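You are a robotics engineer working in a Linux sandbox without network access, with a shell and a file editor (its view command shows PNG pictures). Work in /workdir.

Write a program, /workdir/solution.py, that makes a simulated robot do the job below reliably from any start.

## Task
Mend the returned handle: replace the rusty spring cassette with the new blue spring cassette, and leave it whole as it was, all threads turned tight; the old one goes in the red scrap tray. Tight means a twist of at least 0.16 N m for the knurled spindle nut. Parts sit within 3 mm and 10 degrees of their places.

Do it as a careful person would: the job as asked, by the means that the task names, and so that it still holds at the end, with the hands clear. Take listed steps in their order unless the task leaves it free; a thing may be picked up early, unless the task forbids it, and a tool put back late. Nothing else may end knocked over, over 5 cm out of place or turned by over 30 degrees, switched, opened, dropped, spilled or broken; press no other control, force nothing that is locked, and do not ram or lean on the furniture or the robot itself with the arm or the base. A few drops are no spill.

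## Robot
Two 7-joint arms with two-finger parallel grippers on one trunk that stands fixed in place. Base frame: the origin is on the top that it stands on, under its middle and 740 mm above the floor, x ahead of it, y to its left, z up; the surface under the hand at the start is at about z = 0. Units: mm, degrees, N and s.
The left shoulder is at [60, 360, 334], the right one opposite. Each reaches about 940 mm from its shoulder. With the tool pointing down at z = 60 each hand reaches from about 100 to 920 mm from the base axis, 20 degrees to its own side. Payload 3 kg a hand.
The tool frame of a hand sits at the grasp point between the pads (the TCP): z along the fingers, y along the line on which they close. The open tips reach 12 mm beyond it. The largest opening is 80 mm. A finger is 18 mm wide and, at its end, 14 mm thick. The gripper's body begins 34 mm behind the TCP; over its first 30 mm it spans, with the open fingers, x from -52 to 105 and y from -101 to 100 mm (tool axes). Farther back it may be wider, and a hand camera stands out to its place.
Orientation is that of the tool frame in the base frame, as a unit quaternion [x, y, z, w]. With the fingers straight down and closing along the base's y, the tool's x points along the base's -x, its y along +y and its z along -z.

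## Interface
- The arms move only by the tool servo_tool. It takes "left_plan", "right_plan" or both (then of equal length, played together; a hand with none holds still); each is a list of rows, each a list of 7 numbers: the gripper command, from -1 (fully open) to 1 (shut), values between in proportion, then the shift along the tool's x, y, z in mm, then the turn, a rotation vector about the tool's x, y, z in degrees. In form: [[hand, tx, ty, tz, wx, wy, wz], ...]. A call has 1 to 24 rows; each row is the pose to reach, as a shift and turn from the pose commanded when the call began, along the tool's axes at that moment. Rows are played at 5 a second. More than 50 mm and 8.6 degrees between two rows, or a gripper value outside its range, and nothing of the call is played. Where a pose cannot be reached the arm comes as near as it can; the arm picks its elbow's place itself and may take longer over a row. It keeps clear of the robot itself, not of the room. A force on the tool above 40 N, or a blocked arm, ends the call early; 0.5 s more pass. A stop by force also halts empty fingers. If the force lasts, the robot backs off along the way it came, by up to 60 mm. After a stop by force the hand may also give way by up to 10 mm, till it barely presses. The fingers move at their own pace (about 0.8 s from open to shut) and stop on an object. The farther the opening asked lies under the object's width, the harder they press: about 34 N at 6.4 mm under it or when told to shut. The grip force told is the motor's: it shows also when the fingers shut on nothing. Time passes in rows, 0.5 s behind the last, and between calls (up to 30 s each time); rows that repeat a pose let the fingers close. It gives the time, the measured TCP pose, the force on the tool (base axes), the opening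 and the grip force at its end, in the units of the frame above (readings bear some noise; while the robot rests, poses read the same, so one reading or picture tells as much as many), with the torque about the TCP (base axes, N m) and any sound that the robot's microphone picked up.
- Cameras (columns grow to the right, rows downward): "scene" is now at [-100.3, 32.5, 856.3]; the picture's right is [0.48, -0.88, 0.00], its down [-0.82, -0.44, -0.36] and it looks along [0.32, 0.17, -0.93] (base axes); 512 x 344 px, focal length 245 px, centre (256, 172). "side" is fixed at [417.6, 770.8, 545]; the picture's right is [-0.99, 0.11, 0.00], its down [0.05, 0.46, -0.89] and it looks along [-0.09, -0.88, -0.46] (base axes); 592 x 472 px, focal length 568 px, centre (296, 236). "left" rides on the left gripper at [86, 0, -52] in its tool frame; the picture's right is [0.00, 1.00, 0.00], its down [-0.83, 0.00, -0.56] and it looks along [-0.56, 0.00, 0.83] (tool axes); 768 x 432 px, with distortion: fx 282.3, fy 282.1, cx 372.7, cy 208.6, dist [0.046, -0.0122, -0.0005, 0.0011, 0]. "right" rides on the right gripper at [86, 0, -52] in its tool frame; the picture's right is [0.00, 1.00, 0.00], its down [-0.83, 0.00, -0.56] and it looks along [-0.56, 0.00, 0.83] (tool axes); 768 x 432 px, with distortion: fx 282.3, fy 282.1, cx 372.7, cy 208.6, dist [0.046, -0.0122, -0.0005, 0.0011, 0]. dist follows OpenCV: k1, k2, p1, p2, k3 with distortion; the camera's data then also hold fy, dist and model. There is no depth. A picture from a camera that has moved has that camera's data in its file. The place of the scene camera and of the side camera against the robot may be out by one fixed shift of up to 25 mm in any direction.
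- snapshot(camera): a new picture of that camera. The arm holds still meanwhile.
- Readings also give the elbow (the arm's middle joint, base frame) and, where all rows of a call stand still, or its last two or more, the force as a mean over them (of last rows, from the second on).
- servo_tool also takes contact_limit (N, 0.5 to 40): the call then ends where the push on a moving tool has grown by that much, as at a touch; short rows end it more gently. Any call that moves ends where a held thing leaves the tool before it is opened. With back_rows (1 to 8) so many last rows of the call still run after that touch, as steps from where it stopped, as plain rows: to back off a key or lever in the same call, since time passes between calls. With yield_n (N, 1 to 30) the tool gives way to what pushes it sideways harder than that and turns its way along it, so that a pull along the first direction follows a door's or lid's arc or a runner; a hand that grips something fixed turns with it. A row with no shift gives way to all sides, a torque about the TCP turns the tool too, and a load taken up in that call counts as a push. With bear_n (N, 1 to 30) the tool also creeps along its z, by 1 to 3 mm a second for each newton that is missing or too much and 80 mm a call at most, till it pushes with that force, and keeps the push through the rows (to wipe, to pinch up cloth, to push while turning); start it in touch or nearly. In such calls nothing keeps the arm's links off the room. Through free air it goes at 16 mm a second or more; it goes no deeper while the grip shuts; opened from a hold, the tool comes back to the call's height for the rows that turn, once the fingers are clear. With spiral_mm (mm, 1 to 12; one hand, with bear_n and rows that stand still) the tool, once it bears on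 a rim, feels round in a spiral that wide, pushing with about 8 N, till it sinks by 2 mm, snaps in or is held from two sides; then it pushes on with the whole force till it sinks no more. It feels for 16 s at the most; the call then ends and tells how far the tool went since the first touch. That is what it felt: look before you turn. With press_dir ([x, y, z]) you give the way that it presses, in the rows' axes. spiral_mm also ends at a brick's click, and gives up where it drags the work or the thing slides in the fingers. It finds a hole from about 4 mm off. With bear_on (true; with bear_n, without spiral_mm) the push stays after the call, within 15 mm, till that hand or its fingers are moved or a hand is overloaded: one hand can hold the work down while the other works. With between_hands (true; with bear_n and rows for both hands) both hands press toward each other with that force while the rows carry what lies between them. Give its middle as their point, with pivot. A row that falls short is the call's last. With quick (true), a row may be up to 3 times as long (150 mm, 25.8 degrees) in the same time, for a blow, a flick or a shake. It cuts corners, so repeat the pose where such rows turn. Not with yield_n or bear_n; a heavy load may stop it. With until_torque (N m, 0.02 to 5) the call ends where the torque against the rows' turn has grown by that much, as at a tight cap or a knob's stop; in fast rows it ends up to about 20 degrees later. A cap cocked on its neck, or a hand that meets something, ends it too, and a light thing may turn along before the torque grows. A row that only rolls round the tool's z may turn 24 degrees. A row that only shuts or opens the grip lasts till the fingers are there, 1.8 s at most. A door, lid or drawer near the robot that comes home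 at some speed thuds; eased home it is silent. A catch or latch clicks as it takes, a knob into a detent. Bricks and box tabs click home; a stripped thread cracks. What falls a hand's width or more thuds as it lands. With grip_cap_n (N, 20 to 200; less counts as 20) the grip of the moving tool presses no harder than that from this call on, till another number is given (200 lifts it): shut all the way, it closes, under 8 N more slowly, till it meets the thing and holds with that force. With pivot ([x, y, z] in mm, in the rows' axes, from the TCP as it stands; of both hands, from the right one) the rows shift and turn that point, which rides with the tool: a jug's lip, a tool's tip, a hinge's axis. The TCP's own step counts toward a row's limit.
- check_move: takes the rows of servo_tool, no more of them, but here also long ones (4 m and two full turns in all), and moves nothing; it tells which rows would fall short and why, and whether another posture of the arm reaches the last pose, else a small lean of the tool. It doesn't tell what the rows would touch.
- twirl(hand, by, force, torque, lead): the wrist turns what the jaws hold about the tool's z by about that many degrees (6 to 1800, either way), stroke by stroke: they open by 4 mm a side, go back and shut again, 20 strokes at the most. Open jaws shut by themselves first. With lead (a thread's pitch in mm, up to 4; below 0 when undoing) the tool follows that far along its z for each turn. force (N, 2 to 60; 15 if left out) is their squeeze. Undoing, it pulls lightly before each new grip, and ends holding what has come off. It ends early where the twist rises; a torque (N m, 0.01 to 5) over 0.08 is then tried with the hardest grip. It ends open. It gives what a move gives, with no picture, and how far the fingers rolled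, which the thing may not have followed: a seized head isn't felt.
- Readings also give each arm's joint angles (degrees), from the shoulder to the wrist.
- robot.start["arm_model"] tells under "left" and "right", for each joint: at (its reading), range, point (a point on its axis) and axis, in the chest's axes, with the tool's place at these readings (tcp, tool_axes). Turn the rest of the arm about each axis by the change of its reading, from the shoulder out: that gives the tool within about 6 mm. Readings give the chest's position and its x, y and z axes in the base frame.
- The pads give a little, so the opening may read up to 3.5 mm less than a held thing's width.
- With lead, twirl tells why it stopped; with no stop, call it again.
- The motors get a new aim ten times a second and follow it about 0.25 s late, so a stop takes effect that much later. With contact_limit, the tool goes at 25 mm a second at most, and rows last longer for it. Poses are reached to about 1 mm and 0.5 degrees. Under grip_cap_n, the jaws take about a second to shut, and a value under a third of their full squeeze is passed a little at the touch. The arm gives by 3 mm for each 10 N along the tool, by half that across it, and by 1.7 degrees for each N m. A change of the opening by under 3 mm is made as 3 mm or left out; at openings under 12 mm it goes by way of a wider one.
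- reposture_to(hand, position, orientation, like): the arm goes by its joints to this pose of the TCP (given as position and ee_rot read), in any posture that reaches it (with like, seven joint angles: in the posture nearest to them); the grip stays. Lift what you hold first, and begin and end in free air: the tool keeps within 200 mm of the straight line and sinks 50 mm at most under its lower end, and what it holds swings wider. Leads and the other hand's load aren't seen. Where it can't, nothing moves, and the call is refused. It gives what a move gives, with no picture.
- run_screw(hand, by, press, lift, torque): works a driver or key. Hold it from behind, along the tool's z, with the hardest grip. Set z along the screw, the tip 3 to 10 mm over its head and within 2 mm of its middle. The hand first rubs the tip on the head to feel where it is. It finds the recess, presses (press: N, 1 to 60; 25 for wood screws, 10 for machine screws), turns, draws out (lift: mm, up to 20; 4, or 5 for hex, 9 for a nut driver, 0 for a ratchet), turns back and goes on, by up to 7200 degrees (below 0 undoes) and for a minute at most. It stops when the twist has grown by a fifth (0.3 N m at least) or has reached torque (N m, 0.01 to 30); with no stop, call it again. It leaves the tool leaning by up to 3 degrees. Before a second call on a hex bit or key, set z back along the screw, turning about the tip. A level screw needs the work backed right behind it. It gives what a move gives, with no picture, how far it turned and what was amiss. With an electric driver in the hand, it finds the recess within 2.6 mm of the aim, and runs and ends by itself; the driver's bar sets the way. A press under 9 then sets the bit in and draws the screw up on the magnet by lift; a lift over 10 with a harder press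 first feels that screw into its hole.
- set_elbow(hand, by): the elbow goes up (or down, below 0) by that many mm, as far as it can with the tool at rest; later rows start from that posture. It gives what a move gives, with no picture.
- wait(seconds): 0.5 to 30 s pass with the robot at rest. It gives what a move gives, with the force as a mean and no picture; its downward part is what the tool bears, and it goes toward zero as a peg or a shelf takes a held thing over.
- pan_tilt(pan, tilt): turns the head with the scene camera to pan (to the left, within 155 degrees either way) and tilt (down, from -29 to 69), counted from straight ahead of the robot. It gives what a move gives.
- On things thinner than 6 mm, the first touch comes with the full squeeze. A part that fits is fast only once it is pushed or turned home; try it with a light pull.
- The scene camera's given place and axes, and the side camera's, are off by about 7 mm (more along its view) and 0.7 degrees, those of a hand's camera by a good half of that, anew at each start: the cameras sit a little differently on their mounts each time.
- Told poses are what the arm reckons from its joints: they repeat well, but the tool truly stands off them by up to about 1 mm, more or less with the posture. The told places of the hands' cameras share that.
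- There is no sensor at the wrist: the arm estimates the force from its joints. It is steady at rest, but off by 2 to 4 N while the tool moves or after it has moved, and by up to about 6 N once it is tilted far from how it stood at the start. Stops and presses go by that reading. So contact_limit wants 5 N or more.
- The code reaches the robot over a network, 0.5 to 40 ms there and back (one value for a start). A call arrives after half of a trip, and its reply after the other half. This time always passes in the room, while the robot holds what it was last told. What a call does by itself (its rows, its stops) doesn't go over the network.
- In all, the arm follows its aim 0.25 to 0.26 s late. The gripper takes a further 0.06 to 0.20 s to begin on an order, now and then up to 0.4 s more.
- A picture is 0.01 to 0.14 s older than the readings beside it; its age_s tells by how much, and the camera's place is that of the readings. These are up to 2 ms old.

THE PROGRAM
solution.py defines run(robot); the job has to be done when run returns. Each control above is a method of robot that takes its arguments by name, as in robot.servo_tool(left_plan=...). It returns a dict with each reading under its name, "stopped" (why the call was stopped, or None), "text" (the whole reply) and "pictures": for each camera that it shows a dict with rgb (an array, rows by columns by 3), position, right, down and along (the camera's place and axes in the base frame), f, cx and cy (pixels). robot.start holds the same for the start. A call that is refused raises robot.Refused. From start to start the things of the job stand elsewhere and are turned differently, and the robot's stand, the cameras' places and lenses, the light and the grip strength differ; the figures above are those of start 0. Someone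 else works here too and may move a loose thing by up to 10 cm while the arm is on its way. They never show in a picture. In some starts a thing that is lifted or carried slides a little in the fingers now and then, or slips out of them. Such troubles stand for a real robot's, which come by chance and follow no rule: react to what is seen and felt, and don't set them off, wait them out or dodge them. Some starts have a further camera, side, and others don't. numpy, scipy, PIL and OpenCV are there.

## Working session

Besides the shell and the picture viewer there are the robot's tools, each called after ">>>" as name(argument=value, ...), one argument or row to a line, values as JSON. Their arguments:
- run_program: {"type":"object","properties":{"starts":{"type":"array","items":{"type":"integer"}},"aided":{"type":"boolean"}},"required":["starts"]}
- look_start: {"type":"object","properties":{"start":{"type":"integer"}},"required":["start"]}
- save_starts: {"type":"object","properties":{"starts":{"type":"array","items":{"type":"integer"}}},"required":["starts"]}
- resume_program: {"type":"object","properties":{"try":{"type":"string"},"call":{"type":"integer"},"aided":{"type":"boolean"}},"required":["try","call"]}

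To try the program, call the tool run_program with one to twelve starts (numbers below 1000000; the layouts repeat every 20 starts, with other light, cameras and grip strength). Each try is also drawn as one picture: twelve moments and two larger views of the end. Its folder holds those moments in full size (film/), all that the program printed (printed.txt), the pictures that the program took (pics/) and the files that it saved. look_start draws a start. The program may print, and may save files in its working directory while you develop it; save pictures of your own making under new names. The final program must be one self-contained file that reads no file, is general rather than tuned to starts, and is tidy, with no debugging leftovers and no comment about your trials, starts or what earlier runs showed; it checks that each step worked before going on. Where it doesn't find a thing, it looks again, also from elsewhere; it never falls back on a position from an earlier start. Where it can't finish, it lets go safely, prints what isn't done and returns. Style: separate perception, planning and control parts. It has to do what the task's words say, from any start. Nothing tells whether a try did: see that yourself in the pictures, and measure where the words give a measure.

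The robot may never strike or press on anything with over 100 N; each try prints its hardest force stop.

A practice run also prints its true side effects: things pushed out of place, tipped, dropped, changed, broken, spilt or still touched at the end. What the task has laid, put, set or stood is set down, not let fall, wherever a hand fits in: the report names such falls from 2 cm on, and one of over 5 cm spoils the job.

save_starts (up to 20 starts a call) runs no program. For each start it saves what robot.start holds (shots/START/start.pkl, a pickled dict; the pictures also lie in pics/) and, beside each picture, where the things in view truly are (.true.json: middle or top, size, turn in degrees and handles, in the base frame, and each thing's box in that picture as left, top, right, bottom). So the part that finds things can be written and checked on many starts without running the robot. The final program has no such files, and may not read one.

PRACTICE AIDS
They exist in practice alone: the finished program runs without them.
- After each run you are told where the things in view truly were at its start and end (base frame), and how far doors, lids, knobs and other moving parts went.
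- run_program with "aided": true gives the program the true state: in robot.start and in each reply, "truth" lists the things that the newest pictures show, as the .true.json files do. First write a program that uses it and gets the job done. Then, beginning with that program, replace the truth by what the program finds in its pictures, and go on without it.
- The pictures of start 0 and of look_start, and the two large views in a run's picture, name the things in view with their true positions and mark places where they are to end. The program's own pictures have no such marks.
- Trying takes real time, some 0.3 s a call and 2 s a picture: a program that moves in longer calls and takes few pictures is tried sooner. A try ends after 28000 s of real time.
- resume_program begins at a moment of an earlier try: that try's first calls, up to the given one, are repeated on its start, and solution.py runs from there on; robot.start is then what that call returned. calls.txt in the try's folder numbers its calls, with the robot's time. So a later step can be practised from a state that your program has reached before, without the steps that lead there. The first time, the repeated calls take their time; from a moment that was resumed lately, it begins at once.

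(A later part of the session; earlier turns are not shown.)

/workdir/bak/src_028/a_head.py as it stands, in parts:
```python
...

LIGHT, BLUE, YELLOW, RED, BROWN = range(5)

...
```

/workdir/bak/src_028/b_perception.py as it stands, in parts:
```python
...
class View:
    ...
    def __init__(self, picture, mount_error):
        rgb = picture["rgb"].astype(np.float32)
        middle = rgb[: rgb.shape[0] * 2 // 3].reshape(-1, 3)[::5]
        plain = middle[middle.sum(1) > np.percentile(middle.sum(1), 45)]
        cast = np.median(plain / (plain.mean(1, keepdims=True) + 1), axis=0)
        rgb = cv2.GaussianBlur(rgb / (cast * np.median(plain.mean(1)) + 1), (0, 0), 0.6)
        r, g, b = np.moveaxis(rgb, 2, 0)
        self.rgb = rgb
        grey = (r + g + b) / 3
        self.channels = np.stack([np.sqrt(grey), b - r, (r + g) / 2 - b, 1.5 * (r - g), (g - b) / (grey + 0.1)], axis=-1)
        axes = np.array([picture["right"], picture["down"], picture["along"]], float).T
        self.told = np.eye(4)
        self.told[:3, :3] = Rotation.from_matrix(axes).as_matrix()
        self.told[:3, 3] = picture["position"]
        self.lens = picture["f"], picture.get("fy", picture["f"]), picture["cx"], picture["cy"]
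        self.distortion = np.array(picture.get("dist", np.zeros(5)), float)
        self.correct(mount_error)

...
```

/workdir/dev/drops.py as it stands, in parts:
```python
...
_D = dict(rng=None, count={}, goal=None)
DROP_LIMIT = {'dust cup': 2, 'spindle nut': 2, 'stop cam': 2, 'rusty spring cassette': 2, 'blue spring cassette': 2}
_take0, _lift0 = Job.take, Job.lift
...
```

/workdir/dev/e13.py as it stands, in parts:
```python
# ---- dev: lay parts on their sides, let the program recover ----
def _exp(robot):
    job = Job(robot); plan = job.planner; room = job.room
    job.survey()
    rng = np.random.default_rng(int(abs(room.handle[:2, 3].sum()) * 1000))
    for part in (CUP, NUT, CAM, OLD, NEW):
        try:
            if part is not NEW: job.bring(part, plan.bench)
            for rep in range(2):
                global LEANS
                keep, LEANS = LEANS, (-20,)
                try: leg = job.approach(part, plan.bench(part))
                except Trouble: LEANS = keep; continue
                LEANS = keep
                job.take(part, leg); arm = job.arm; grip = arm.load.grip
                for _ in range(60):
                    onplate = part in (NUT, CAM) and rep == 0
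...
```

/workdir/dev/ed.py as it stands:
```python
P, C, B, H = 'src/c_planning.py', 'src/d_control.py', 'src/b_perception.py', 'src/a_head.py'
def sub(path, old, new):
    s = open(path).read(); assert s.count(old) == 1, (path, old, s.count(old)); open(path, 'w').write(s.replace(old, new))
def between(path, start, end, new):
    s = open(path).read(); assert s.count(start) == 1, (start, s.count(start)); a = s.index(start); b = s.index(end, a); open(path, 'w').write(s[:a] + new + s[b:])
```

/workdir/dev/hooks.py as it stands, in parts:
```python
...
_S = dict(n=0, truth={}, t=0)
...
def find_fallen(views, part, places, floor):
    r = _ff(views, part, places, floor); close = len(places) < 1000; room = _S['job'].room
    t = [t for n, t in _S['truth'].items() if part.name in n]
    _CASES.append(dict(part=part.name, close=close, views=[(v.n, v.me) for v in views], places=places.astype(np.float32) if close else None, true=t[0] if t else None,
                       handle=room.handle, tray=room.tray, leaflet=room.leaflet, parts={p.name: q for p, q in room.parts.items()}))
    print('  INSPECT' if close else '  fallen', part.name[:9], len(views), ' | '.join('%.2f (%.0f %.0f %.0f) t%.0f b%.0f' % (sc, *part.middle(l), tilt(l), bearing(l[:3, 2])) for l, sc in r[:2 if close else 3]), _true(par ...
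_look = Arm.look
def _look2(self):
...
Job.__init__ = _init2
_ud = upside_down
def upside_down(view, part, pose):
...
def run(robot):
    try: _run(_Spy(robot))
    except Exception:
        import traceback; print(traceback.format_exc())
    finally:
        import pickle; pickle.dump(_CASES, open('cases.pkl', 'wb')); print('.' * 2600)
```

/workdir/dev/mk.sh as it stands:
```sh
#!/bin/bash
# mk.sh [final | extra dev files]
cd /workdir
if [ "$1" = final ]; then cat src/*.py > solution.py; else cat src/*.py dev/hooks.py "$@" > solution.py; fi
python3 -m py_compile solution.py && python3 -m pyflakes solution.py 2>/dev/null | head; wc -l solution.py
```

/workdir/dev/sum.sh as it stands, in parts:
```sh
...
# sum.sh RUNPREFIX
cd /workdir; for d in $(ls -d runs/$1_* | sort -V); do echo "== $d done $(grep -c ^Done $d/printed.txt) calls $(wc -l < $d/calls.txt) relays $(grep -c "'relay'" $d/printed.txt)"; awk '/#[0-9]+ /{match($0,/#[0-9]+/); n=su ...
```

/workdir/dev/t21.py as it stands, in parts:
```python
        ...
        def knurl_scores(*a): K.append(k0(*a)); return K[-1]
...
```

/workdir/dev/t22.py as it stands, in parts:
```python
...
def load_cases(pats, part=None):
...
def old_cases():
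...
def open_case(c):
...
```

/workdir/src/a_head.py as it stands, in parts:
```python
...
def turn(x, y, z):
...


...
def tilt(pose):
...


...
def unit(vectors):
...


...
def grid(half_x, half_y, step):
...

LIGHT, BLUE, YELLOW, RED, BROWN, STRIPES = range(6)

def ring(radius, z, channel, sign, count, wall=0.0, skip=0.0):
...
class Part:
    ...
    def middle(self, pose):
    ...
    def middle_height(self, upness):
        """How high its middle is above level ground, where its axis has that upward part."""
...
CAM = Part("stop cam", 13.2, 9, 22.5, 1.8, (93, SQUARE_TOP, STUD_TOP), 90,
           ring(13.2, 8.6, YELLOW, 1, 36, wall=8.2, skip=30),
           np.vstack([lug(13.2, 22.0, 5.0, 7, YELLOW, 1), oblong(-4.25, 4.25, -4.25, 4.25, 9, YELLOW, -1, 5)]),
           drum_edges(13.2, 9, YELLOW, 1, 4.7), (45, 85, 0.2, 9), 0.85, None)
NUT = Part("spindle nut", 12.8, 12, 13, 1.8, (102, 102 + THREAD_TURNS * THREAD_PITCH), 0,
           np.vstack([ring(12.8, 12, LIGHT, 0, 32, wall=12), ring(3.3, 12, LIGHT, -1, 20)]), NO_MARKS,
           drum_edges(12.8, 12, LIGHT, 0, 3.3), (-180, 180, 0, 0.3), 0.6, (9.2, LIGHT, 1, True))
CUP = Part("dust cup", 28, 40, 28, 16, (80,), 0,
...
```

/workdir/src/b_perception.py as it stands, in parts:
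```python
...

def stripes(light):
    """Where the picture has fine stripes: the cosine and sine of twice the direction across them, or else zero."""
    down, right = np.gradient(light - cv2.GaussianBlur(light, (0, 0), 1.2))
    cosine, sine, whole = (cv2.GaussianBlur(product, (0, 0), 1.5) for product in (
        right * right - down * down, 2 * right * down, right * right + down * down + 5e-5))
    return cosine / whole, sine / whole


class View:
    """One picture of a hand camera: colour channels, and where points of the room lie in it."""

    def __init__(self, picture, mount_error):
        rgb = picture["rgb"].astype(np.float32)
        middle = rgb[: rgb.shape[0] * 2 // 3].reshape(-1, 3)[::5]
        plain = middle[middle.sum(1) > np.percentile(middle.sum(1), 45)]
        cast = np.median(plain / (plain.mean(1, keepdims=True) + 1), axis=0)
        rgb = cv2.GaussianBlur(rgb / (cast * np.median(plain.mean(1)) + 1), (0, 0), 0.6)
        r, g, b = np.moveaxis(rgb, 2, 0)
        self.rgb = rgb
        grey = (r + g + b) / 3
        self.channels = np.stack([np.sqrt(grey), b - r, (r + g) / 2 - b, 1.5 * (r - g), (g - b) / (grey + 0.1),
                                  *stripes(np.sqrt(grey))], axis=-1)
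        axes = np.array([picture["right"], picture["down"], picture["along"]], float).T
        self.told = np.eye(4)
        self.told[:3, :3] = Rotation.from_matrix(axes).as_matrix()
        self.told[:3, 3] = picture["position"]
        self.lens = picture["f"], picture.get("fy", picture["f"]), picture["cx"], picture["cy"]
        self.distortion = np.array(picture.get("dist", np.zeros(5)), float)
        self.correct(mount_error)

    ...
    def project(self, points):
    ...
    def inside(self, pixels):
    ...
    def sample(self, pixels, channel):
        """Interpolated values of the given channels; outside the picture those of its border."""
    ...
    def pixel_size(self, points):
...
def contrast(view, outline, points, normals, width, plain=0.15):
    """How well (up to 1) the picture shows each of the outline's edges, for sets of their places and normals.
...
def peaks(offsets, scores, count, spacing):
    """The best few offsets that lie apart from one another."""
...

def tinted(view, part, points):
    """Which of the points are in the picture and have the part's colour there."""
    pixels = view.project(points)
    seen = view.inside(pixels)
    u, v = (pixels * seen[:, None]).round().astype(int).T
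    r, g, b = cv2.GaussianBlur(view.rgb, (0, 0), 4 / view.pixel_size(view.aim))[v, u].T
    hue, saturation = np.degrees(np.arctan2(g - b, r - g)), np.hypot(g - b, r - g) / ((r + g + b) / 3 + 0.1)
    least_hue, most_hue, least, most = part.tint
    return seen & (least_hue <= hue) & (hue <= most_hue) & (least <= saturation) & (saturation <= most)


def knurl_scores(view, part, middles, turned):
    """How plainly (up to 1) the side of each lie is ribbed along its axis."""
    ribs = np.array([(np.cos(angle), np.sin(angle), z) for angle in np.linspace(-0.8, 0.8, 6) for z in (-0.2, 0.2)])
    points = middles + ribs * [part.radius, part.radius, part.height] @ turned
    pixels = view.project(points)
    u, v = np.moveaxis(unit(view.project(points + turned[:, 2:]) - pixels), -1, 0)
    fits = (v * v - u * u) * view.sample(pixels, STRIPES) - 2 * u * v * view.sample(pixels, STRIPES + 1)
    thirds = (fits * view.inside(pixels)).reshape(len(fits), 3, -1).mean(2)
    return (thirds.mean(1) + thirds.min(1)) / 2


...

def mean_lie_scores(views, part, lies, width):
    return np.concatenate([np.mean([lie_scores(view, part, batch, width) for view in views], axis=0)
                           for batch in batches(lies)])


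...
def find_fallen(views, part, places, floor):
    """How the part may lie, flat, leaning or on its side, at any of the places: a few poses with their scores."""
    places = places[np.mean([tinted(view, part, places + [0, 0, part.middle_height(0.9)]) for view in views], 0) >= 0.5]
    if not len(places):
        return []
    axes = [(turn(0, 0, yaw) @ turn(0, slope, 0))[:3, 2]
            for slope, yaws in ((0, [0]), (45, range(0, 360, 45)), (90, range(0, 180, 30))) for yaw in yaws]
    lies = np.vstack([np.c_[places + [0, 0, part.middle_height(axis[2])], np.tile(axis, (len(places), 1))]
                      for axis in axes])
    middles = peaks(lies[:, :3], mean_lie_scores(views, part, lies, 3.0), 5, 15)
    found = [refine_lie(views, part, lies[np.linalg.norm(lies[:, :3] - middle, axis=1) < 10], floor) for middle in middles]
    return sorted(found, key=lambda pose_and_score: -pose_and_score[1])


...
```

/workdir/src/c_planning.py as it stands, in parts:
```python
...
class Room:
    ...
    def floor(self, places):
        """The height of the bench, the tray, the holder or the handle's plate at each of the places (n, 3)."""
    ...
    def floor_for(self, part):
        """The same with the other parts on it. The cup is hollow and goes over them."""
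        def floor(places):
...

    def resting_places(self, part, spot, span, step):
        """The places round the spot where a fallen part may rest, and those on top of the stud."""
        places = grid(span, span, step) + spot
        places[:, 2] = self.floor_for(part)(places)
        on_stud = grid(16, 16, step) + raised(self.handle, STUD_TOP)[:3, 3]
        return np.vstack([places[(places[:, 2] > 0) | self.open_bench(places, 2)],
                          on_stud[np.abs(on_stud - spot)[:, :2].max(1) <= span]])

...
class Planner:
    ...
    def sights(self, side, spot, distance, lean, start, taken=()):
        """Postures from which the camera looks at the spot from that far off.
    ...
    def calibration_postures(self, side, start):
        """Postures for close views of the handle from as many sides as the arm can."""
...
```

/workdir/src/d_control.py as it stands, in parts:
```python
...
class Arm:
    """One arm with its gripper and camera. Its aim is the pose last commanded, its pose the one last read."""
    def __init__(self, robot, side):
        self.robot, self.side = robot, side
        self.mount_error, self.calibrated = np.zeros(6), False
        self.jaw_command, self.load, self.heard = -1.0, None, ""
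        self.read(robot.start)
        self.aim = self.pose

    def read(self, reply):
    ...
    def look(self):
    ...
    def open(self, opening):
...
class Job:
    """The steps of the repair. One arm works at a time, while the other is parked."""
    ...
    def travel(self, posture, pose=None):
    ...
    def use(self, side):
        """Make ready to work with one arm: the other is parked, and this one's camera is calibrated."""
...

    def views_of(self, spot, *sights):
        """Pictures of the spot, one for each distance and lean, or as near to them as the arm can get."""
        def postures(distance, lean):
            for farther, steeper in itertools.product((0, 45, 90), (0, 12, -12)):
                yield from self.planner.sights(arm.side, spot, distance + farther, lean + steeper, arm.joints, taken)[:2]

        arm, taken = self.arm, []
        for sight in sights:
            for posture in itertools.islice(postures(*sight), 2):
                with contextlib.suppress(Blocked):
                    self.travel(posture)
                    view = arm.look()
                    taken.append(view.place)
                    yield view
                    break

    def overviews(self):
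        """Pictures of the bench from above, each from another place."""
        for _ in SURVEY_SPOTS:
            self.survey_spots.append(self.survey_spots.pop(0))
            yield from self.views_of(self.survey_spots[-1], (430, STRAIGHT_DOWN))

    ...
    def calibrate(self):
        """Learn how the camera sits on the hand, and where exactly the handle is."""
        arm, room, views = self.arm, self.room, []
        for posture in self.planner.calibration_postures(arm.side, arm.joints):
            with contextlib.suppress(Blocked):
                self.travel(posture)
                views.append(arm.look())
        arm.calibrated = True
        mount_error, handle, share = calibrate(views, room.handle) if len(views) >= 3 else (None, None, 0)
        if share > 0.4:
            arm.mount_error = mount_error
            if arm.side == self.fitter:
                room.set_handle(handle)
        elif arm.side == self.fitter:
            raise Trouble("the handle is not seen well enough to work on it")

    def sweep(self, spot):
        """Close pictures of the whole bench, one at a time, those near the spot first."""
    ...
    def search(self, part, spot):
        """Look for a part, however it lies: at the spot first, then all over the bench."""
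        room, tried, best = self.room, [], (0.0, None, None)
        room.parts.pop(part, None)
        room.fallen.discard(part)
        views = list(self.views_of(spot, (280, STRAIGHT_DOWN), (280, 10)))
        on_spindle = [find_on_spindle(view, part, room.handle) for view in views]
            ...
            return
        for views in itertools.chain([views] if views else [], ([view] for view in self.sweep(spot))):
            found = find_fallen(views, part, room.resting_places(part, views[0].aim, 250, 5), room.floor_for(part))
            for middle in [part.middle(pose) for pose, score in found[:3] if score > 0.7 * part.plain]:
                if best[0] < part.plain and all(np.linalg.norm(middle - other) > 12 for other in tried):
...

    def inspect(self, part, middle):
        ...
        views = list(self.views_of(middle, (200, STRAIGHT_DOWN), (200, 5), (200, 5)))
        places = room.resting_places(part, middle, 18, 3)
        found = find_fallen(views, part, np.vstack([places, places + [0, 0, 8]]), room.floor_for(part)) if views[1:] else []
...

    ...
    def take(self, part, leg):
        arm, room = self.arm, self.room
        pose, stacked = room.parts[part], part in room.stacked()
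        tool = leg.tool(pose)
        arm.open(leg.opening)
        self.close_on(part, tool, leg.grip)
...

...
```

```bash
cd /workdir; python - <<'E'
exec(open('dev/ed.py').read())
between(B, 'def knurl_scores(view, part, middles, turned):', 'def mean_lie_scores(', '''def nut_scores(view, middles, turned, squareness, contour):
    """The nut mirrors what is round it and has a faint contour, so its dark bore and its knurl count as well."""
    ribs = [ring(NUT.radius, z, LIGHT, 0, 17, skip=120)[:, :3] * [-1, 1, 1] for z in (-1.5, 1.5)]
    spots = np.vstack([*ribs, ring(6.3, 6, LIGHT, 0, 8)[:, :3], [0, 0, 5.5]])
    pixels = view.project(middles + spots @ turned)
    light = view.sample(pixels, LIGHT)
    grey = np.abs(view.sample(pixels, BLUE)) < 0.25 * (light ** 2 + 0.1)
    lower, upper, face, centre = np.split(light, [17, 34, 42], axis=1)
    along = np.abs(upper - lower)
    knurl = np.tanh((np.abs(np.diff(lower + upper)) - along[:, 1:] - along[:, :-1]) / 0.08).mean(1)
    darker = np.tanh((face - centre) / 0.15)
    bore = (darker.mean(1) + darker.min(1)) / 2
    scores = np.average([contour, knurl, bore], axis=0, weights=[
        np.full(len(bore), 1.5), 1.5 * (1 - squareness ** 2), np.clip(3 * squareness - 0.3, 0, 1)])
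    greyness = np.where(squareness > 0.75, grey[:, 34:42].mean(1), grey[:, :34].mean(1))
    return scores * (1 + greyness) / 2 * view.inside(pixels).all(1)


def lie_scores(view, part, lies, width):
    """How well the part fits the picture for each way to lie: a row of its middle and the direction of its axis.

    Half of the score is that of the worst of the four sides, so that a bar or a corner won't pass for the part.
    """
    edges, on_face = np.vstack(part.body), np.repeat([False, True], [len(some) for some in part.body])
    middles, axes = lies[:, None, :3], lies[:, None, 3:]
    rays = unit(view.place - middles)
    squareness = (rays * axes).sum(-1, keepdims=True)
    z = np.where(squareness < 0, -axes, axes)
    y = unit(np.cross(z, rays))
    turned = np.concatenate([np.cross(y, z), y, z], axis=1)
    points, normals = middles + (edges[:, :3] - [0, 0, part.height / 2]) @ turned, edges[:, 3:5] @ turned[:, :2]
    points -= ((((view.place - points) * normals).sum(-1) > 0) * edges[:, 5])[..., None] * z
    outward = unit((np.abs(squareness) + 0.05) * normals - (normals * rays).sum(-1, keepdims=True) * z)
    values = contrast(view, edges, points, outward, width, plain=0.05)
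    if part is NUT:
        return nut_scores(view, middles, turned, np.abs(squareness[:, 0, 0]), values[:, ~on_face].mean(1))
    weights = np.where(on_face, np.minimum(1, 2 * np.abs(squareness[..., 0])), 1)
    ways = outward @ np.concatenate([y, -y, np.cross(y, rays), np.cross(rays, y)], axis=1).swapaxes(1, 2)
    sides = np.maximum(ways, 0) ** 4 * ~on_face[:, None]
    return ((values * weights).sum(1) / weights.sum(1) + ((values[..., None] * sides).sum(1) / sides.sum(1)).min(1)) / 2


''')
between(B, 'def stripes(light):', 'class View:', '')
sub(B, '''(g - b) / (grey + 0.1),
                                  *stripes(np.sqrt(grey))], axis=-1)''', '''(g - b) / (grey + 0.1)], axis=-1)''')
sub(H, "BROWN, STRIPES = range(6)", "BROWN = range(5)")
between(B, '    middles = peaks(lies[:, :3], mean_lie_scores', '    found = [refine_lie', '''    scores, levels = mean_lie_scores(views, part, lies, 3.0), floor(lies[:, :3])
    middles = [middle for level in set(levels) for middle in peaks(lies[levels == level, :3], scores[levels == level], 3, 15)]
''')
E
echo "" > /tmp/v0.py; time python dev/t22.py /tmp/v0.py
```

```text
far   flat 0.60*#0 0.73*#0 0.81*#0 0.70*#0 0.79*#0 0.65*#0 0.88*#0 0.65*#0 0.79*#0 0.76*#0 0.80*#0 0.68*#0 0.87*#0 0.54*#0 0.80*#0 0.75*#0 0.71*#0 0.76*#0 0.87*#0
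far   rim 0.54~t90#0 0.64*#0 0.61*#0 MISS 0.45~t0#6 0.37~t90#15 0.45*#2 MISS MISS 0.67*#0 0.57~t14#1 0.73~t51#0
close flat 0.58*/0.39 0.70*/0.39 0.73*/0.33 0.67*/0.41 0.81*/0.34 0.61*/0.38 0.82*/0.36 0.57*/0.37 0.82*/0.38 0.64*/0.47 0.71*/0.45 0.62*/0.39 0.73*/0.29 0.53*/0.40 0.74*/0.27 0.71*/0.42 0.71*/0.36 0.73*/0.36 0.79*/0.34
close rim 0.54*/0.21 0.47*/0.39 0.53*/0.28 0.53*/0.49 0.56*/0.43 0.54*/0.43 0.46*/0.43 0.47*/0.44 0.57*/0.38
real	7m59.132s
user	14m51.448s
sys	0m2.481s
```

```bash
cd /workdir; cat > dev/t24.py <<'E'
exec(open('/workdir/dev/t22.py').read().split("if __name__")[0]); exec(open(sys.argv[1]).read())
def three(c):
    room,vs,part,true=open_case(c); fl=room.floor_for(part); out=[]
    for step,dy,w in ((5,30,3.0),(5,30,2.0),(3,15,3.0),(3,15,2.0),(3,15,1.2),(2,15,1.2)):
        pl=room.resting_places(part,true*[1,1,0],60,step)+[1.3,-1.1,0]; pl=pl[np.abs(pl[:,2]+13-true[2])<3]
        tint=np.mean([tinted(v,part,pl+[0,0,part.middle_height(.9)]) for v in vs],0)>=.5
        axes=[(turn(0,0,y)@turn(0,90,0))[:3,2] for y in range(0,180,dy)]
        lies=np.vstack([np.c_[pl+[0,0,12.8],np.tile(a,(len(pl),1))] for a in axes]); s=mean_lie_scores(vs,part,lies,w); near=np.linalg.norm(lies[:,:3]-true,axis=1)
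        out.append('%.0f/%.0f'%(100*s[near<6].max(),100*s[near>12].max()))
    return c['run'][4:],true,'tint %.1f'%tint[np.linalg.norm(pl[:,:2]-true[:2],axis=1)<5].mean(),' '.join(out)
cs=[c for c in load_cases(['030_*','031_*'],NUT.name)+old_cases() if 45<c['true']['tilt']<135 and not c['close']]
for l in Pool(2).map(three,cs): print(*l)
E
time python dev/t24.py /tmp/v0.py
```

```text
start1 [ 186. -258.   13.] tint 1.0 48/33 36/30 51/33 35/34 35/28 49/34
start13 [126.  66.  13.] tint 1.0 49/20 52/25 49/30 52/25 41/22 52/23
start6 [ 211. -270.   13.] tint 1.0 42/32 41/30 43/35 43/32 38/30 57/38
start6 [292. -77.  93.] tint 1.0 14/34 17/29 41/33 50/32 39/27 42/29
start6 [154.  -3.  13.] tint 1.0 26/21 26/16 28/24 31/24 28/20 34/21
start6 [298.  24.  93.] tint 1.0 29/34 34/30 34/39 34/34 33/30 45/36
start6 [298.  24.  93.] tint 1.0 48/33 33/31 48/38 33/32 34/29 34/31
start6 [298.  24.  93.] tint 1.0 44/37 39/33 44/37 39/40 36/32 36/33
start12 [305.  20.  93.] tint 1.0 17/31 18/31 39/31 35/28 29/28 31/30
start8 [350. 191.  13.] tint 1.0 43/23 51/21 43/28 51/24 61/22 61/23
start8 [350. 191.  13.] tint 1.0 32/28 26/23 32/34 40/31 39/26 46/27
start1 [160. 272.  13.] tint 1.0 58/25 43/19 58/26 60/21 46/21 55/19
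real	0m24.509s
user	0m44.970s
sys	0m0.936s
```

```bash
cd /workdir; python - <<'E'
exec(open('dev/ed.py').read())
between(B, 'def tinted(view, part, points):', 'def nut_scores(', '''def likely(view, part, points):
    """Which of the points are in the picture, with the part's colour and with something other than a plain surface."""
    pixels, scale = view.project(points), 1 / view.pixel_size(view.aim)
    seen = view.inside(pixels)
    u, v = (pixels * seen[:, None]).round().astype(int).T
    r, g, b = cv2.GaussianBlur(view.rgb, (0, 0), 4 * scale)[v, u].T
    hue, saturation = np.degrees(np.arctan2(g - b, r - g)), np.hypot(g - b, r - g) / ((r + g + b) / 3 + 0.1)
    detail = np.abs(view.rgb - cv2.GaussianBlur(view.rgb, (0, 0), 3 * scale)).mean(-1)
    busy = cv2.GaussianBlur(detail, (0, 0), part.radius / 2 * scale)[v, u] > 0.012 * (part is NUT)
    least_hue, most_hue, least, most = part.tint
    return seen & busy & (least_hue <= hue) & (hue <= most_hue) & (least <= saturation) & (saturation <= most)


''')
sub(B, "np.mean([tinted(view, part,", "np.mean([likely(view, part,")
sub(B, "(90, range(0, 180, 30))", "(90, range(0, 180, 15))")
sub(B, "scores, levels = mean_lie_scores(views, part, lies, 3.0)", "scores, levels = mean_lie_scores(views, part, lies, 2.5)")
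sub(P, "def resting_places(self, part, spot, span, step):", "def resting_places(self, part, spot, span):")
sub(P, '''        places = grid(span, span, step) + spot
''', '''        step = min(part.radius / 4, 5)
        places = grid(span, span, step) + spot
''')
sub(C, "views[0].aim, 250, 5)", "views[0].aim, 230)")
sub(C, "(part, middle, 18, 3)", "(part, middle, 18)")
E
sed -i 's/,18,3)/,18)/; s/,250,5)/,230)/' dev/t22.py
cat > dev/t25.py <<'E'
exec(open('/workdir/dev/t22.py').read().split("if __name__")[0])
cs=[c for c in load_cases(['030_*','031_*'],NUT.name)+old_cases() if not c['close']]
o=[]
for c in cs:
    room,vs,part,true=open_case(c); r=[]
    for view in vs:
        scale=1/view.pixel_size(view.aim); detail = np.abs(view.rgb - cv2.GaussianBlur(view.rgb, (0, 0), 3 * scale)).mean(-1); busy = cv2.GaussianBlur(detail, (0, 0), 6.4 * scale)
        u=view.project(true[None])[0].astype(int); r.append('%.0f/%.0f/%.0f'%(1000*busy[u[1],u[0]],1000*np.percentile(busy[:280],25),1000*np.percentile(busy[:280],50)))
    o.append(','.join(r))
print(' '.join(o))
E
python dev/t25.py
```

```text
69/7/13,45/6/8 69/6/8,193/6/8 228/5/6,66/6/6 150/6/8,128/6/7 113/4/6,116/5/7 174/5/7,118/5/8 75/4/5,74/4/5 201/4/5,180/5/7 162/4/6,57/5/7 64/5/6,59/5/6 109/6/7,50/6/8 133/6/9,46/7/10 119/9/17,147/8/9 59/5/11,189/5/12 229/4/6,54/5/8 44/4/7,110/4/7 160/4/5,101/4/5 136/4/5,119/5/8 97/5/15,74/4/10 114/4/7,89/5/9 79/4/10,76/4/14 85/4/5,99/4/5 87/4/5,93/4/5 195/5/6,108/5/6 82/6/8,169/6/8 178/4/8,182/4/7 245/5/6,178/5/6 115/5/14,123/4/6 138/5/8,79/6/8 197/6/7,190/6/8 47/6/8,55/8/10
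```

```bash
cd /workdir; python - <<'E'
exec(open('dev/ed.py').read())
between(B, 'def likely(view, part, points):', 'def nut_scores(', '''def likely(view, part, points):
    """Which of the points are in the picture and have the part's colour there; for the grey nut, also some detail."""
    pixels, scale = view.project(points), 1 / view.pixel_size(view.aim)
    seen = view.inside(pixels)
    u, v = (pixels * seen[:, None]).round().astype(int).T
    smooth = cv2.GaussianBlur(view.rgb, (0, 0), 4 * scale)
    if part is NUT:
        seen &= cv2.GaussianBlur(np.abs(view.rgb - smooth).mean(-1), (0, 0), 6 * scale)[v, u] > 0.028
    r, g, b = smooth[v, u].T
    hue, saturation = np.degrees(np.arctan2(g - b, r - g)), np.hypot(g - b, r - g) / ((r + g + b) / 3 + 0.1)
    least_hue, most_hue, least, most = part.tint
    return seen & (least_hue <= hue) & (hue <= most_hue) & (least <= saturation) & (saturation <= most)


''')
E
cat > dev/t26.py <<'E'
exec(open('/workdir/dev/t22.py').read().split("if __name__")[0])
def four(c):
    room,vs,part,true=open_case(c); t=time.process_time()
    f=find_fallen(vs,part,room.resting_places(part,vs[0].aim,230),room.floor_for(part))
    return c['run'][4:],true,' '.join('%.2f%s'%(s,'*t%.0f'%tilt(p) if np.linalg.norm(part.middle(p)-true)<14 else '@%.0f'%room.floor(p[None,:3,3])[0]) for p,s in f[:7]),'%.0fs'%(time.process_time()-t)
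cs=[c for c in load_cases(['030_*','031_*'],NUT.name)+old_cases() if 45<c['true']['tilt']<135 and not c['close']]
for l in Pool(2).map(four,cs): print(*l)
E
python dev/t26.py
```

```text
start1 [ 186. -258.   13.] 0.54*t90 0.54*t90 0.42@0 0.42@0 0.36@8 0.35@0 0.32@80 12s
start13 [126.  66.  13.] 0.64*t90 0.52@8 0.48@0 0.42@80 0.39@0 0.38@8 0.37@0 14s
start6 [ 211. -270.   13.] 0.61*t90 0.52@0 0.47@80 0.40@80 0.37@0 0.35@8 0.34@8 13s
start6 [292. -77.  93.] 0.51@8 0.49@80 0.48@80 0.47@80 0.41@0 0.37@80 0.37@80 15s
start6 [154.  -3.  13.] 0.53@8 0.51@80 0.50@80 0.48@0 0.43@0 0.38@80 0.36@80 17s
start6 [298.  24.  93.] 0.52@8 0.52@80 0.48@4 0.45@80 0.45@80 0.45@80 0.44@0 16s
start6 [298.  24.  93.] 0.49@80 0.49@80 0.45*t90 0.43@8 0.40@80 0.40@0 0.39@8 15s
start6 [298.  24.  93.] 0.58@8 0.58@8 0.53@8 0.49*t90 0.45@80 0.44@80 0.42@80 16s
start12 [305.  20.  93.] 0.55@8 0.49@80 0.48@8 0.47@8 0.44*t90 0.42@80 0.38@0 13s
start8 [350. 191.  13.] 0.67*t90 0.60@4 0.38@4 0.37@4 0.37@8 0.32@0 0.32@0 7s
start8 [350. 191.  13.] 0.61@4 0.53@4 0.52*t15 0.49*t90 0.48@4 0.44@8 0.43@8 6s
start1 [160. 272.  13.] 0.74*t50 0.44@0 0.35@8 0.32@0 0.31@4 0.30@0 0.30@4 9s
```

```bash
cd /workdir; python - <<'E'
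exec(open('dev/ed.py').read())
sub(B, 'def nut_scores(', '''def unchanged(pairs, points):
    """Which of the points have nothing new round them, by pairs of earlier and later pictures from the same places."""
    patches, seen, changed = points[:, None] + grid(8, 8, 4), np.zeros(len(points)), np.zeros(len(points))
    for before, after in pairs:
        old, new = (view.sample(view.project(patches), LIGHT) for view in (before, after))
        inside = after.inside(after.project(points))
        seen += inside
        changed += inside & ((new - old).std(1) > 0.025 + 0.25 * old.std(1))
    return (seen >= 3) & (changed < 2)


def nut_scores(''')
sub(C, '''        arm, room, views = self.arm, self.room, []
        for posture in self.planner.calibration_postures(arm.side, arm.joints):
            with contextlib.suppress(Blocked):
                self.travel(posture)
                views.append(arm.look())
        arm.calibrated = True
''', '''        arm, room = self.arm, self.room
        arm.first_views = list(self.views_from(self.planner.calibration_postures(arm.side, arm.joints)))
        arm.calibrated, views = True, [view for _, view in arm.first_views]
''')
sub(C, "        self.mount_error, self.calibrated = np.zeros(6), False\n", "        self.mount_error, self.calibrated, self.first_views = np.zeros(6), False, []\n")
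between(C, '    def views_of(self, spot, *sights):', '    def overviews(self):', '''    def views_from(self, postures):
        """Each of the postures that the arm gets to, with the picture from there."""
        for posture in postures:
            with contextlib.suppress(Blocked):
                self.travel(posture)
                yield posture, self.arm.look()

    def views_of(self, spot, *sights):
        """Pictures of the spot, one for each distance and lean, or as near to them as the arm can get."""
        def postures(distance, lean):
            for farther, steeper in itertools.product((0, 45, 90), (0, 12, -12)):
                yield from self.planner.sights(arm.side, spot, distance + farther, lean + steeper, arm.joints, taken)[:2]

        arm, taken = self.arm, []
        for sight in sights:
            for _, view in itertools.islice(self.views_from(itertools.islice(postures(*sight), 2)), 1):
                taken.append(view.place)
                yield view

    def revisit(self):
        """Pairs of pictures of the handle: those that were taken first, and new ones from the same places."""
        self.use(self.fitter)
        return [(before, after) for posture, before in self.arm.first_views for _, after in self.views_from([posture])]

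''')
between(C, '        for views in itertools.chain([views] if views else [], ([view] for view in self.sweep', '            for middle in [part.middle(pose)', '''        pairs = self.revisit() if part in (NUT, CAM) else []
        for views in filter(None, itertools.chain([[after for _, after in pairs], views], zip(self.sweep(spot)))):
            places = room.resting_places(part, views[0].aim, 230)
            found = find_fallen(views, part, places[~unchanged(pairs, places + [0, 0, 10])], room.floor_for(part))
''')
sub(H, "(-180, 180, 0, 0.3), 0.6, (9.2", "(-180, 180, 0, 0.3), 0.45, (9.2")
sub('dev/hooks.py', "_ud = upside_down", '''_un = unchanged
def unchanged(pairs, points):
    r = _un(pairs, points)
    if pairs:
        t = [t['centre'] for n, t in _S['truth'].items() if 'nut' in n or 'cam' in n]
        def vals(p):
            o, n = (np.array([v.sample(v.project(p + grid(8, 8, 4)), LIGHT) for v in vs]) for vs in zip(*pairs)); return ','.join('%.0f/%.0f' % (100 * a, 100 * b) for a, b in zip((n - o).std(1), o.std(1)))
        print('  UNCHANGED %.2f' % r.mean(), 'foot %.2f plate %.2f' % tuple(r[points[:, 2] == z + 10].mean() if (points[:, 2] == z + 10).any() else -1 for z in (8, 80)), [(p, vals(np.array(p, float)), bool(_un(pairs, np.array([p], float))[0])) for p in t])
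    return r
_ud = upside_down''')
sub('dev/hooks.py', "close = len(places) < 1000;", "close = _S.get('inspecting', False);")
sub('dev/hooks.py', "_look = Arm.look", '''_insp = Job.inspect
def _insp2(self, *a):
    _S['inspecting'] = True
    try: return _insp(self, *a)
    finally: _S['inspecting'] = False
Job.inspect = _insp2
_look = Arm.look''')
E
grep -n "c.min() < 6" -A4 dev/e13.py | head; sed -i 's/for part in (CUP, NUT, CAM, OLD, NEW):/for part in PARTS_TO_TRY:/; s/^def _exp(robot):/PARTS_TO_TRY, SKIP = (CUP, NUT, CAM), (CUP,)\ndef _exp(robot):/; s/for rep in range(2):/for rep in range(2 * (part not in SKIP)):/' dev/e13.py; dev/mk.sh dev/e13.py
```

```text
24:                    if c.min() < 6: break
25-                else:
26-                    job.put(plan.bench(part)); continue
27-                i = c.argmin()
28-                job.travel(q[i], tools[i] @ shift(0, 0, -HOVER)); arm.move(tools[i], step=10, contact_limit=8)
1945 solution.py
```

>>> run_program(
  starts=[6,12],
  aided=true,
)

```text
start 6: the program ran to its end; ended at 784 s after 232 calls; force stops 0; side effects: none; picture: runs/032_start6/film.png
truly, at the start (base frame, mm): blue spring cassette middle [212.0, 18.0, 7.0], turned -126.0 degrees; dust cup middle [300.0, -20.0, 100.0], turned -90.0 degrees; red scrap tray top [290.0, 260.0, 4.0], turned -90.0 degrees; handle leaflet middle [503.0, 8.0, 133.0], turned -81.0 degrees; returns carton middle [620.0, 410.0, 65.0], turned -88.0 degrees; red scrap tray middle [290.0, 260.0, 13.0], turned -90.0 degrees; open lock box middle [1000.0, 20.0, 155.0], turned 90.0 degrees
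truly, at the end (base frame, mm): blue spring cassette middle [212.0, 18.0, 7.0], turned -126.0 degrees; stop cam middle [415.0, -320.0, 5.0], turned 1.0 degrees; knurled spindle nut middle [301.0, -280.0, 6.0], turned 167.0 degrees; dust cup middle [139.0, -161.0, 20.0], turned -91.0 degrees; rusty spring cassette middle [300.0, -23.0, 87.0], turned -90.0 degrees; red scrap tray top [290.0, 260.0, 4.0], turned -90.0 degrees
.................................................................................................................................................................................................................................................................................................................................................................................................................................................................................................................................................................................................................................................................................................................................................................................................................................................................................................................................................................................................................................................................................................................................................................................................................................................................................................................................................................................................................................................................................................................................................................................................................................................................................................................................................................................................................................................................................................................................................................................................................................................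..................................................................................................................................................................................................................................................................................................................................................................................................................................................................................................................................................

start 12: the program ran to its end; ended at 408 s after 131 calls; force stops 0; side effects: none; picture: runs/032_start12/film.png
truly, at the start (base frame, mm): blue spring cassette middle [396.0, 30.0, 7.0], turned 148.0 degrees; dust cup middle [300.0, -20.0, 100.0], turned -90.0 degrees; red scrap tray top [290.0, 260.0, 4.0], turned -90.0 degrees; handle leaflet middle [576.0, -1.0, 133.0], turned -80.0 degrees; returns carton middle [620.0, 410.0, 65.0], turned -88.0 degrees; foam block middle [870.0, 340.0, 130.0]; test bin middle [620.0, -500.0, 38.0], turned -93.0 degrees
truly, at the end (base frame, mm): blue spring cassette middle [396.0, 30.0, 7.0], turned 148.0 degrees; stop cam middle [258.0, -316.0, 5.0], turned -60.0 degrees; knurled spindle nut middle [419.0, -240.0, 6.0], turned 118.0 degrees; dust cup middle [140.0, -120.0, 20.0], turned -151.0 degrees; rusty spring cassette middle [300.0, -23.0, 87.0], turned -90.0 degrees; red scrap tray top [290.0, 260.0, 4.0], turned -90.0 degrees
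................................................................................................................................................................................................................................................................................................................................................................................................................................................................................................................................................................................................................................................................................................................................................................................................................................................................................................................................................................................................................................................................................................................................................................................................................................................................................................................................................................................................................................................................................................................................................................................................................................................................................................................................................................................................................................................................................................................................................................................................................................................................................................................................................................................................................................................................................................................................................................................................................................................................................................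...................................................................................................
```

```bash
cd /workdir; for s in 6 12; do echo == $s; grep -E "DROP|RECOVERED|INSPECT|fallen|leg |Stopped|Trying|UPSIDE|Traceback|UNCH" runs/032_start$s/printed.txt | sed 's/spindle n/nut/' | cut -c1-200 | head -32; done
```

```text
== 6
  leg dust cup ('left', '(300.9 -20.3 108.0 y-149.3 t0.0)', 'aside 0', 'direct', 'cost 1.5') 0.4s
  leg nut ('left', '(300.9 -20.3 115.8 y0.7 t0.0)', 'aside 0', 'direct', 'cost 1.8') 0.4s
The nutut: it has slipped out of the fingers. Trying again.
  leg nut ('left', '(300.0 -20.1 122.0 y0.7 t0.0)', 'aside 0', 'direct', 'cost 1.8') 0.4s
  leg nut ('left', '(302.9 -282.5 16.3 y135.0 t20.0)', 'aside 0', 'direct', 'cost 3.0') 0.7s
  leg nut ('left', '(303.1 -281.6 16.3 y135.0 t20.0)', 'aside 0', 'direct', 'cost 3.0') 0.7s
DROP nutut rel [-120. -221.    0.]
  UNCHANGED 0.76 foot 0.73 plate 0.53 [([300.0, -16.0, 98.0], '21/1,14/0,12/10,19/4,12/1', False)]
  fallen nut 5 0.24 (261 39 21) t90 b90 | 0.23 (354 -34 14) t0 b0 | 0.22 (325 -14 93) t90 b100 
  UNCHANGED 0.44 foot 0.67 plate 0.43 [([300.0, -16.0, 98.0], '21/1,14/0,12/10,19/4,12/1', False)]
  fallen nut 2 0.48 (177 -235 13) t90 b162 | 0.34 (325 -135 94) t42 b-136 | 0.33 (266 -113 14) t0 b0 
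  INSPECT nut 3 0.52 (173 -239 13) t90 b167 | 0.52 (173 -239 13) t90 b167 TRUE [172.0, -239.0, 13.0] y-105.0 t90
  leg nut ('left', '(176.8 -239.7 17.4 y-12.8 t40.0)', 'aside 0', 'righting, to tilt 30', 'cost 9.4') 2.2s
  UNCHANGED 0.78 foot 0.78 plate 0.55 [([300.0, -16.0, 98.0], '22/1,14/0,12/10,20/4,13/1', False)]
  fallen nut 5 0.28 (335 -18 92) t66 b-108 | 0.24 (354 -34 14) t0 b0 | 0.23 (243 43 13) t90 b91 
  UNCHANGED 0.38 foot 0.89 plate 0.57 [([300.0, -16.0, 98.0], '22/1,14/0,12/10,20/4,13/1', False)]
  fallen nut 2 0.80 (296 -277 6) t0 b0 | 0.47 (255 -88 22) t47 b-101 | 0.45 (318 -139 94) t52 b-105 
  INSPECT nut 3 0.80 (296 -278 6) t0 b0 | 0.80 (296 -278 6) t0 b0 TRUE [296.0, -278.0, 6.0] y167.0 t0
  leg nut ('left', '(296.6 -278.1 13.8 y180.0 t0.0)', 'aside 0', 'direct', 'cost 0.9') 2.0s
RECOVERED nutut TRUE [301.0, -280.0, 6.0] y167.0 t0
  leg stop cam ('left', '(299.9 -20.2 106.8 y-89.3 t0.0)', 'aside 0', 'direct', 'cost 4.2') 0.7s
  leg stop cam ('left', '(417.8 -319.9 16.3 y-0.1 t20.0)', 'aside 0', 'direct', 'cost 5.2') 0.8s
  leg stop cam ('left', '(417.5 -320.4 16.3 y-0.0 t20.0)', 'aside 0', 'direct', 'cost 5.2') 0.8s
== 12
  leg dust cup ('left', '(301.6 -20.2 108.0 y-59.6 t0.0)', 'aside 0', 'direct', 'cost 1.3') 0.4s
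  leg nut ('left', '(301.6 -20.2 115.8 y0.4 t0.0)', 'aside 0', 'direct', 'cost 1.7') 0.4s
  leg nut ('left', '(418.0 -241.0 16.3 y15.0 t20.0)', 'aside 0', 'direct', 'cost 3.0') 0.8s
  leg nut ('left', '(417.1 -241.7 16.3 y15.0 t20.0)', 'aside 0', 'direct', 'cost 3.0') 0.8s
  leg stop cam ('left', '(300.4 -20.0 106.8 y-89.6 t0.0)', 'aside 0', 'direct', 'cost 2.4') 0.4s
  leg stop cam ('left', '(304.2 -360.1 16.3 y179.8 t20.0)', 'aside 0', 'direct', 'cost 3.7') 1.4s
  leg stop cam ('left', '(261.9 -321.6 16.3 y134.5 t20.0)', 'aside 0', 'direct', 'cost 3.2') 0.8s
```

```bash
cd /workdir; sed -i "s/print('.' \* 2600)/print('.' * 2600)/" dev/hooks.py; sed -i "s/'dust cup': 2, 'spindle nut': 2, 'stop cam': 2, 'rusty spring cassette': 2, 'blue spring cassette': 2/'dust cup': 1, 'spindle nut': 1, 'stop cam': 1, 'rusty spring cassette': 1, 'blue spring cassette': 1/" dev/drops.py; dev/mk.sh dev/drops.py
cat > dev/ds.sh <<'E'
#!/bin/bash
# ds.sh RUNPREFIX : short summary of a run with drops
cd /workdir; for d in $(ls -d runs/$1_* | sort -V); do echo "== $d done $(grep -c ^Done $d/printed.txt) calls $(wc -l < $d/calls.txt)"; awk '/#[0-9]+ /{match($0,/#[0-9]+/); n=substr($0,RSTART,RLENGTH)} /LANDED|Trying again|Stopped|Traceback|Error|passed its limit/ && !/forced drop/{print "  " n, $0}' $d/printed.txt | sed -E 's/ Trying again.//; s/ spring cassette//g; s/array//g; s/[][(),]//g; s/\. / /g; s/ +/ /g; s/LANDED //; s/.tilt. /t/; s/Not done.*//; s/spindle nut/nut/; s/stop cam/cam/; s/dust cup/cup/' | cut -c1-120 | head -${2:-16}; done
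E
chmod +x dev/ds.sh
```

```text
1956 solution.py
```

>>> run_program(
  starts=[0,3,7,10,14,17],
  aided=true,
)

```text
start 0: the program ran to its end; ended at 1685 s after 994 calls; force stops 0; side effects: none; picture: runs/033_start0/film.png
truly, at the start (base frame, mm): blue spring cassette middle [23.0, -157.0, 7.0], turned 40.0 degrees; dust cup middle [200.0, -70.0, 100.0], turned -90.0 degrees; red scrap tray top [190.0, 210.0, 4.0], turned -90.0 degrees; foam block middle [770.0, 290.0, 130.0]; returns carton middle [520.0, 360.0, 65.0], turned -88.0 degrees; foam block middle [870.0, 290.0, 130.0]; handle leaflet middle [484.0, -49.0, 133.0], turned -87.0 degrees; test bin middle [520.0, -550.0, 38.0], turned -93.0 degrees; open lock box middle [900.0, -30.0, 155.0], turned 90.0 degrees; foam block middle [970.0, 290.0, 130.0]
truly, at the end (base frame, mm): blue spring cassette middle [200.0, -72.0, 87.0], turned -89.0 degrees; stop cam middle [200.0, -65.0, 98.0], turned -91.0 degrees; knurled spindle nut middle [193.0, 5.0, 86.0], turned -145.0 degrees; dust cup middle [300.0, -320.0, 20.0], turned -151.0 degrees; rusty spring cassette middle [196.0, 201.0, 11.0], turned -27.0 degrees; red scrap tray top [190.0, 210.0, 4.0], turned -90.0 degrees; test bin middle [520.0, -550.0, 38.0], turned -93.0 degrees
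................................................................................................................................................................................................................................................................................................................................................................................................................................................................................................................................................................................................................................................................................................................................................................................................................................................................................................................................................................................................................................................................................................................................................................................................................................................................................................................................................................................................................................................................................................................................................................................................................................................................................................................................................................................................................................................................................................................................................................................................................................................................................................................................................................................................................................................................................................................................................................................................................................................................................................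...................................................................................................

start 3: the program ran to its end; ended at 849 s after 384 calls; force stops 0; side effects: none; picture: runs/033_start3/film.png
truly, at the start (base frame, mm): blue spring cassette middle [182.0, -86.0, 7.0], turned -166.0 degrees; dust cup middle [300.0, -70.0, 100.0], turned -90.0 degrees; red scrap tray top [290.0, 210.0, 4.0], turned -90.0 degrees; handle leaflet middle [487.0, -124.0, 133.0], turned -93.0 degrees; returns carton middle [620.0, 360.0, 65.0], turned -88.0 degrees; foam block middle [870.0, 290.0, 130.0]; test bin middle [620.0, -550.0, 38.0], turned -93.0 degrees; red scrap tray middle [290.0, 210.0, 13.0], turned -90.0 degrees
truly, at the end (base frame, mm): blue spring cassette middle [182.0, -86.0, 7.0], turned -166.0 degrees; stop cam middle [268.0, -318.0, 5.0], turned 116.0 degrees; knurled spindle nut middle [300.0, -16.0, 86.0], turned -143.0 degrees; dust cup middle [140.0, 120.0, 20.0], turned -83.0 degrees; rusty spring cassette middle [300.0, -72.0, 87.0], turned -90.0 degrees; red scrap tray top [290.0, 210.0, 4.0], turned -90.0 degrees
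................................................................................................................................................................................................................................................................................................................................................................................................................................................................................................................................................................................................................................................................................................................................................................................................................................................................................................................................................................................................................................................................................................................................................................................................................................................................................................................................................................................................................................................................................................................................................................................................................................................................................................................................................................................................................................................................................................................................................................................................................................................................................................................................................................................................................................................................................................................................................................................................................................................................................................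...................................................................................................

start 7: the program ran to its end; ended at 731 s after 306 calls; force stops 0; side effects: none; picture: runs/033_start7/film.png
truly, at the start (base frame, mm): blue spring cassette middle [293.0, -276.0, 7.0], turned -120.0 degrees; dust cup middle [300.0, -20.0, 100.0], turned -90.0 degrees; red scrap tray top [290.0, 260.0, 4.0], turned -90.0 degrees; handle leaflet middle [520.0, 1.0, 133.0], turned -94.0 degrees; returns carton middle [620.0, 410.0, 65.0], turned -88.0 degrees; foam block middle [870.0, 340.0, 130.0]; red scrap tray middle [290.0, 260.0, 13.0], turned -90.0 degrees
truly, at the end (base frame, mm): 
.....................................................................................................................................................................................................................................................................................................................................................................................................................................................................................................................................................................................................................................................................................................................................................................................................................................................................................................................................................................................................................................................................................................................................................................................................................................................................................................................................................................................................................................................................................................................................................................................................................................................................................................................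..............................................................................................................................................................................................................................................................................................................................................................................................................................................................................................................................................................................................................................................................................................................................................................................................................................................................................

start 10: the program ran to its end; ended at 882 s after 394 calls; force stops 0; side effects: none; picture: runs/033_start10/film.png
truly, at the start (base frame, mm): blue spring cassette middle [334.0, -247.0, 7.0], turned 85.0 degrees; dust cup middle [200.0, -20.0, 100.0], turned -90.0 degrees; red scrap tray top [190.0, 260.0, 4.0], turned -90.0 degrees; foam block middle [770.0, 340.0, 130.0]; returns carton middle [520.0, 410.0, 65.0], turned -88.0 degrees; handle leaflet middle [511.0, -78.0, 133.0], turned -90.0 degrees; foam block middle [870.0, 340.0, 130.0]; test bin middle [520.0, -500.0, 38.0], turned -93.0 degrees; open lock box middle [900.0, 20.0, 155.0], turned 90.0 degrees
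truly, at the end (base frame, mm): blue spring cassette middle [337.0, -244.0, 7.0], turned 78.0 degrees; stop cam middle [215.0, -51.0, 87.0], turned -114.0 degrees; knurled spindle nut middle [201.0, 33.0, 86.0], turned -4.0 degrees; dust cup middle [340.0, 81.0, 20.0], turned 28.0 degrees; rusty spring cassette middle [200.0, -22.0, 87.0], turned -90.0 degrees; red scrap tray top [190.0, 260.0, 4.0], turned -90.0 degrees
...................................................................................................................................................................................................................................................................................................................................................................................................................................................................................................................................................................................................................................................................................................................................................................................................................................................................................................................................................................................................................................................................................................................................................................................................................................................................................................................................................................................................................................................................................................................................................................................................................................................................................................................................................................................................................................................................................................................................................................................................................................................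................................................................................................................................................................................................................................................................................................................................................................................................................................................................................................................................................

start 14: the program ran to its end; ended at 816 s after 379 calls; force stops 0; side effects: none; picture: runs/033_start14/film.png
truly, at the start (base frame, mm): blue spring cassette middle [250.0, -181.0, 7.0], turned -146.0 degrees; dust cup middle [250.0, 30.0, 100.0], turned -90.0 degrees; red scrap tray top [240.0, 310.0, 4.0], turned -90.0 degrees; returns carton middle [570.0, 460.0, 65.0], turned -88.0 degrees; handle leaflet middle [553.0, -47.0, 133.0], turned -93.0 degrees; foam block middle [820.0, 390.0, 130.0]; red scrap tray middle [240.0, 310.0, 13.0], turned -90.0 degrees; foam block middle [920.0, 390.0, 130.0]
truly, at the end (base frame, mm): blue spring cassette middle [250.0, -181.0, 7.0], turned -146.0 degrees; stop cam middle [250.0, 35.0, 98.0], turned -90.0 degrees; dust cup middle [380.0, 240.0, 20.0], turned -60.0 degrees; rusty spring cassette middle [250.0, 28.0, 87.0], turned -90.0 degrees; red scrap tray top [240.0, 310.0, 4.0], turned -90.0 degrees
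................................................................................................................................................................................................................................................................................................................................................................................................................................................................................................................................................................................................................................................................................................................................................................................................................................................................................................................................................................................................................................................................................................................................................................................................................................................................................................................................................................................................................................................................................................................................................................................................................................................................................................................................................................................................................................................................................................................................................................................................................................................................................................................................................................................................................................................................................................................................................................................................................................................................................................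...................................................................................................

start 17: the program ran to its end; ended at 1015 s after 462 calls; force stops 0; side effects: none; picture: runs/033_start17/film.png
truly, at the start (base frame, mm): blue spring cassette middle [115.0, 28.0, 7.0], turned 88.0 degrees; dust cup middle [250.0, -20.0, 100.0], turned -90.0 degrees; red scrap tray top [240.0, 260.0, 4.0], turned -90.0 degrees; handle leaflet middle [499.0, -11.0, 133.0], turned -90.0 degrees; returns carton middle [570.0, 410.0, 65.0], turned -88.0 degrees; foam block middle [820.0, 340.0, 130.0]
truly, at the end (base frame, mm): 
......................................................................................................................................................................................................................................................................................................................................................................................................................................................................................................................................................................................................................................................................................................................................................................................................................................................................................................................................................................................................................................................................................................................................................................................................................................................................................................................................................................................................................................................................................................................................................................................................................................................................................................................................................................................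.............................................................................................................................................................................................................................................................................................................................................................................................................................................................................................................................................................................................................................................................................................................................................................................................................
```

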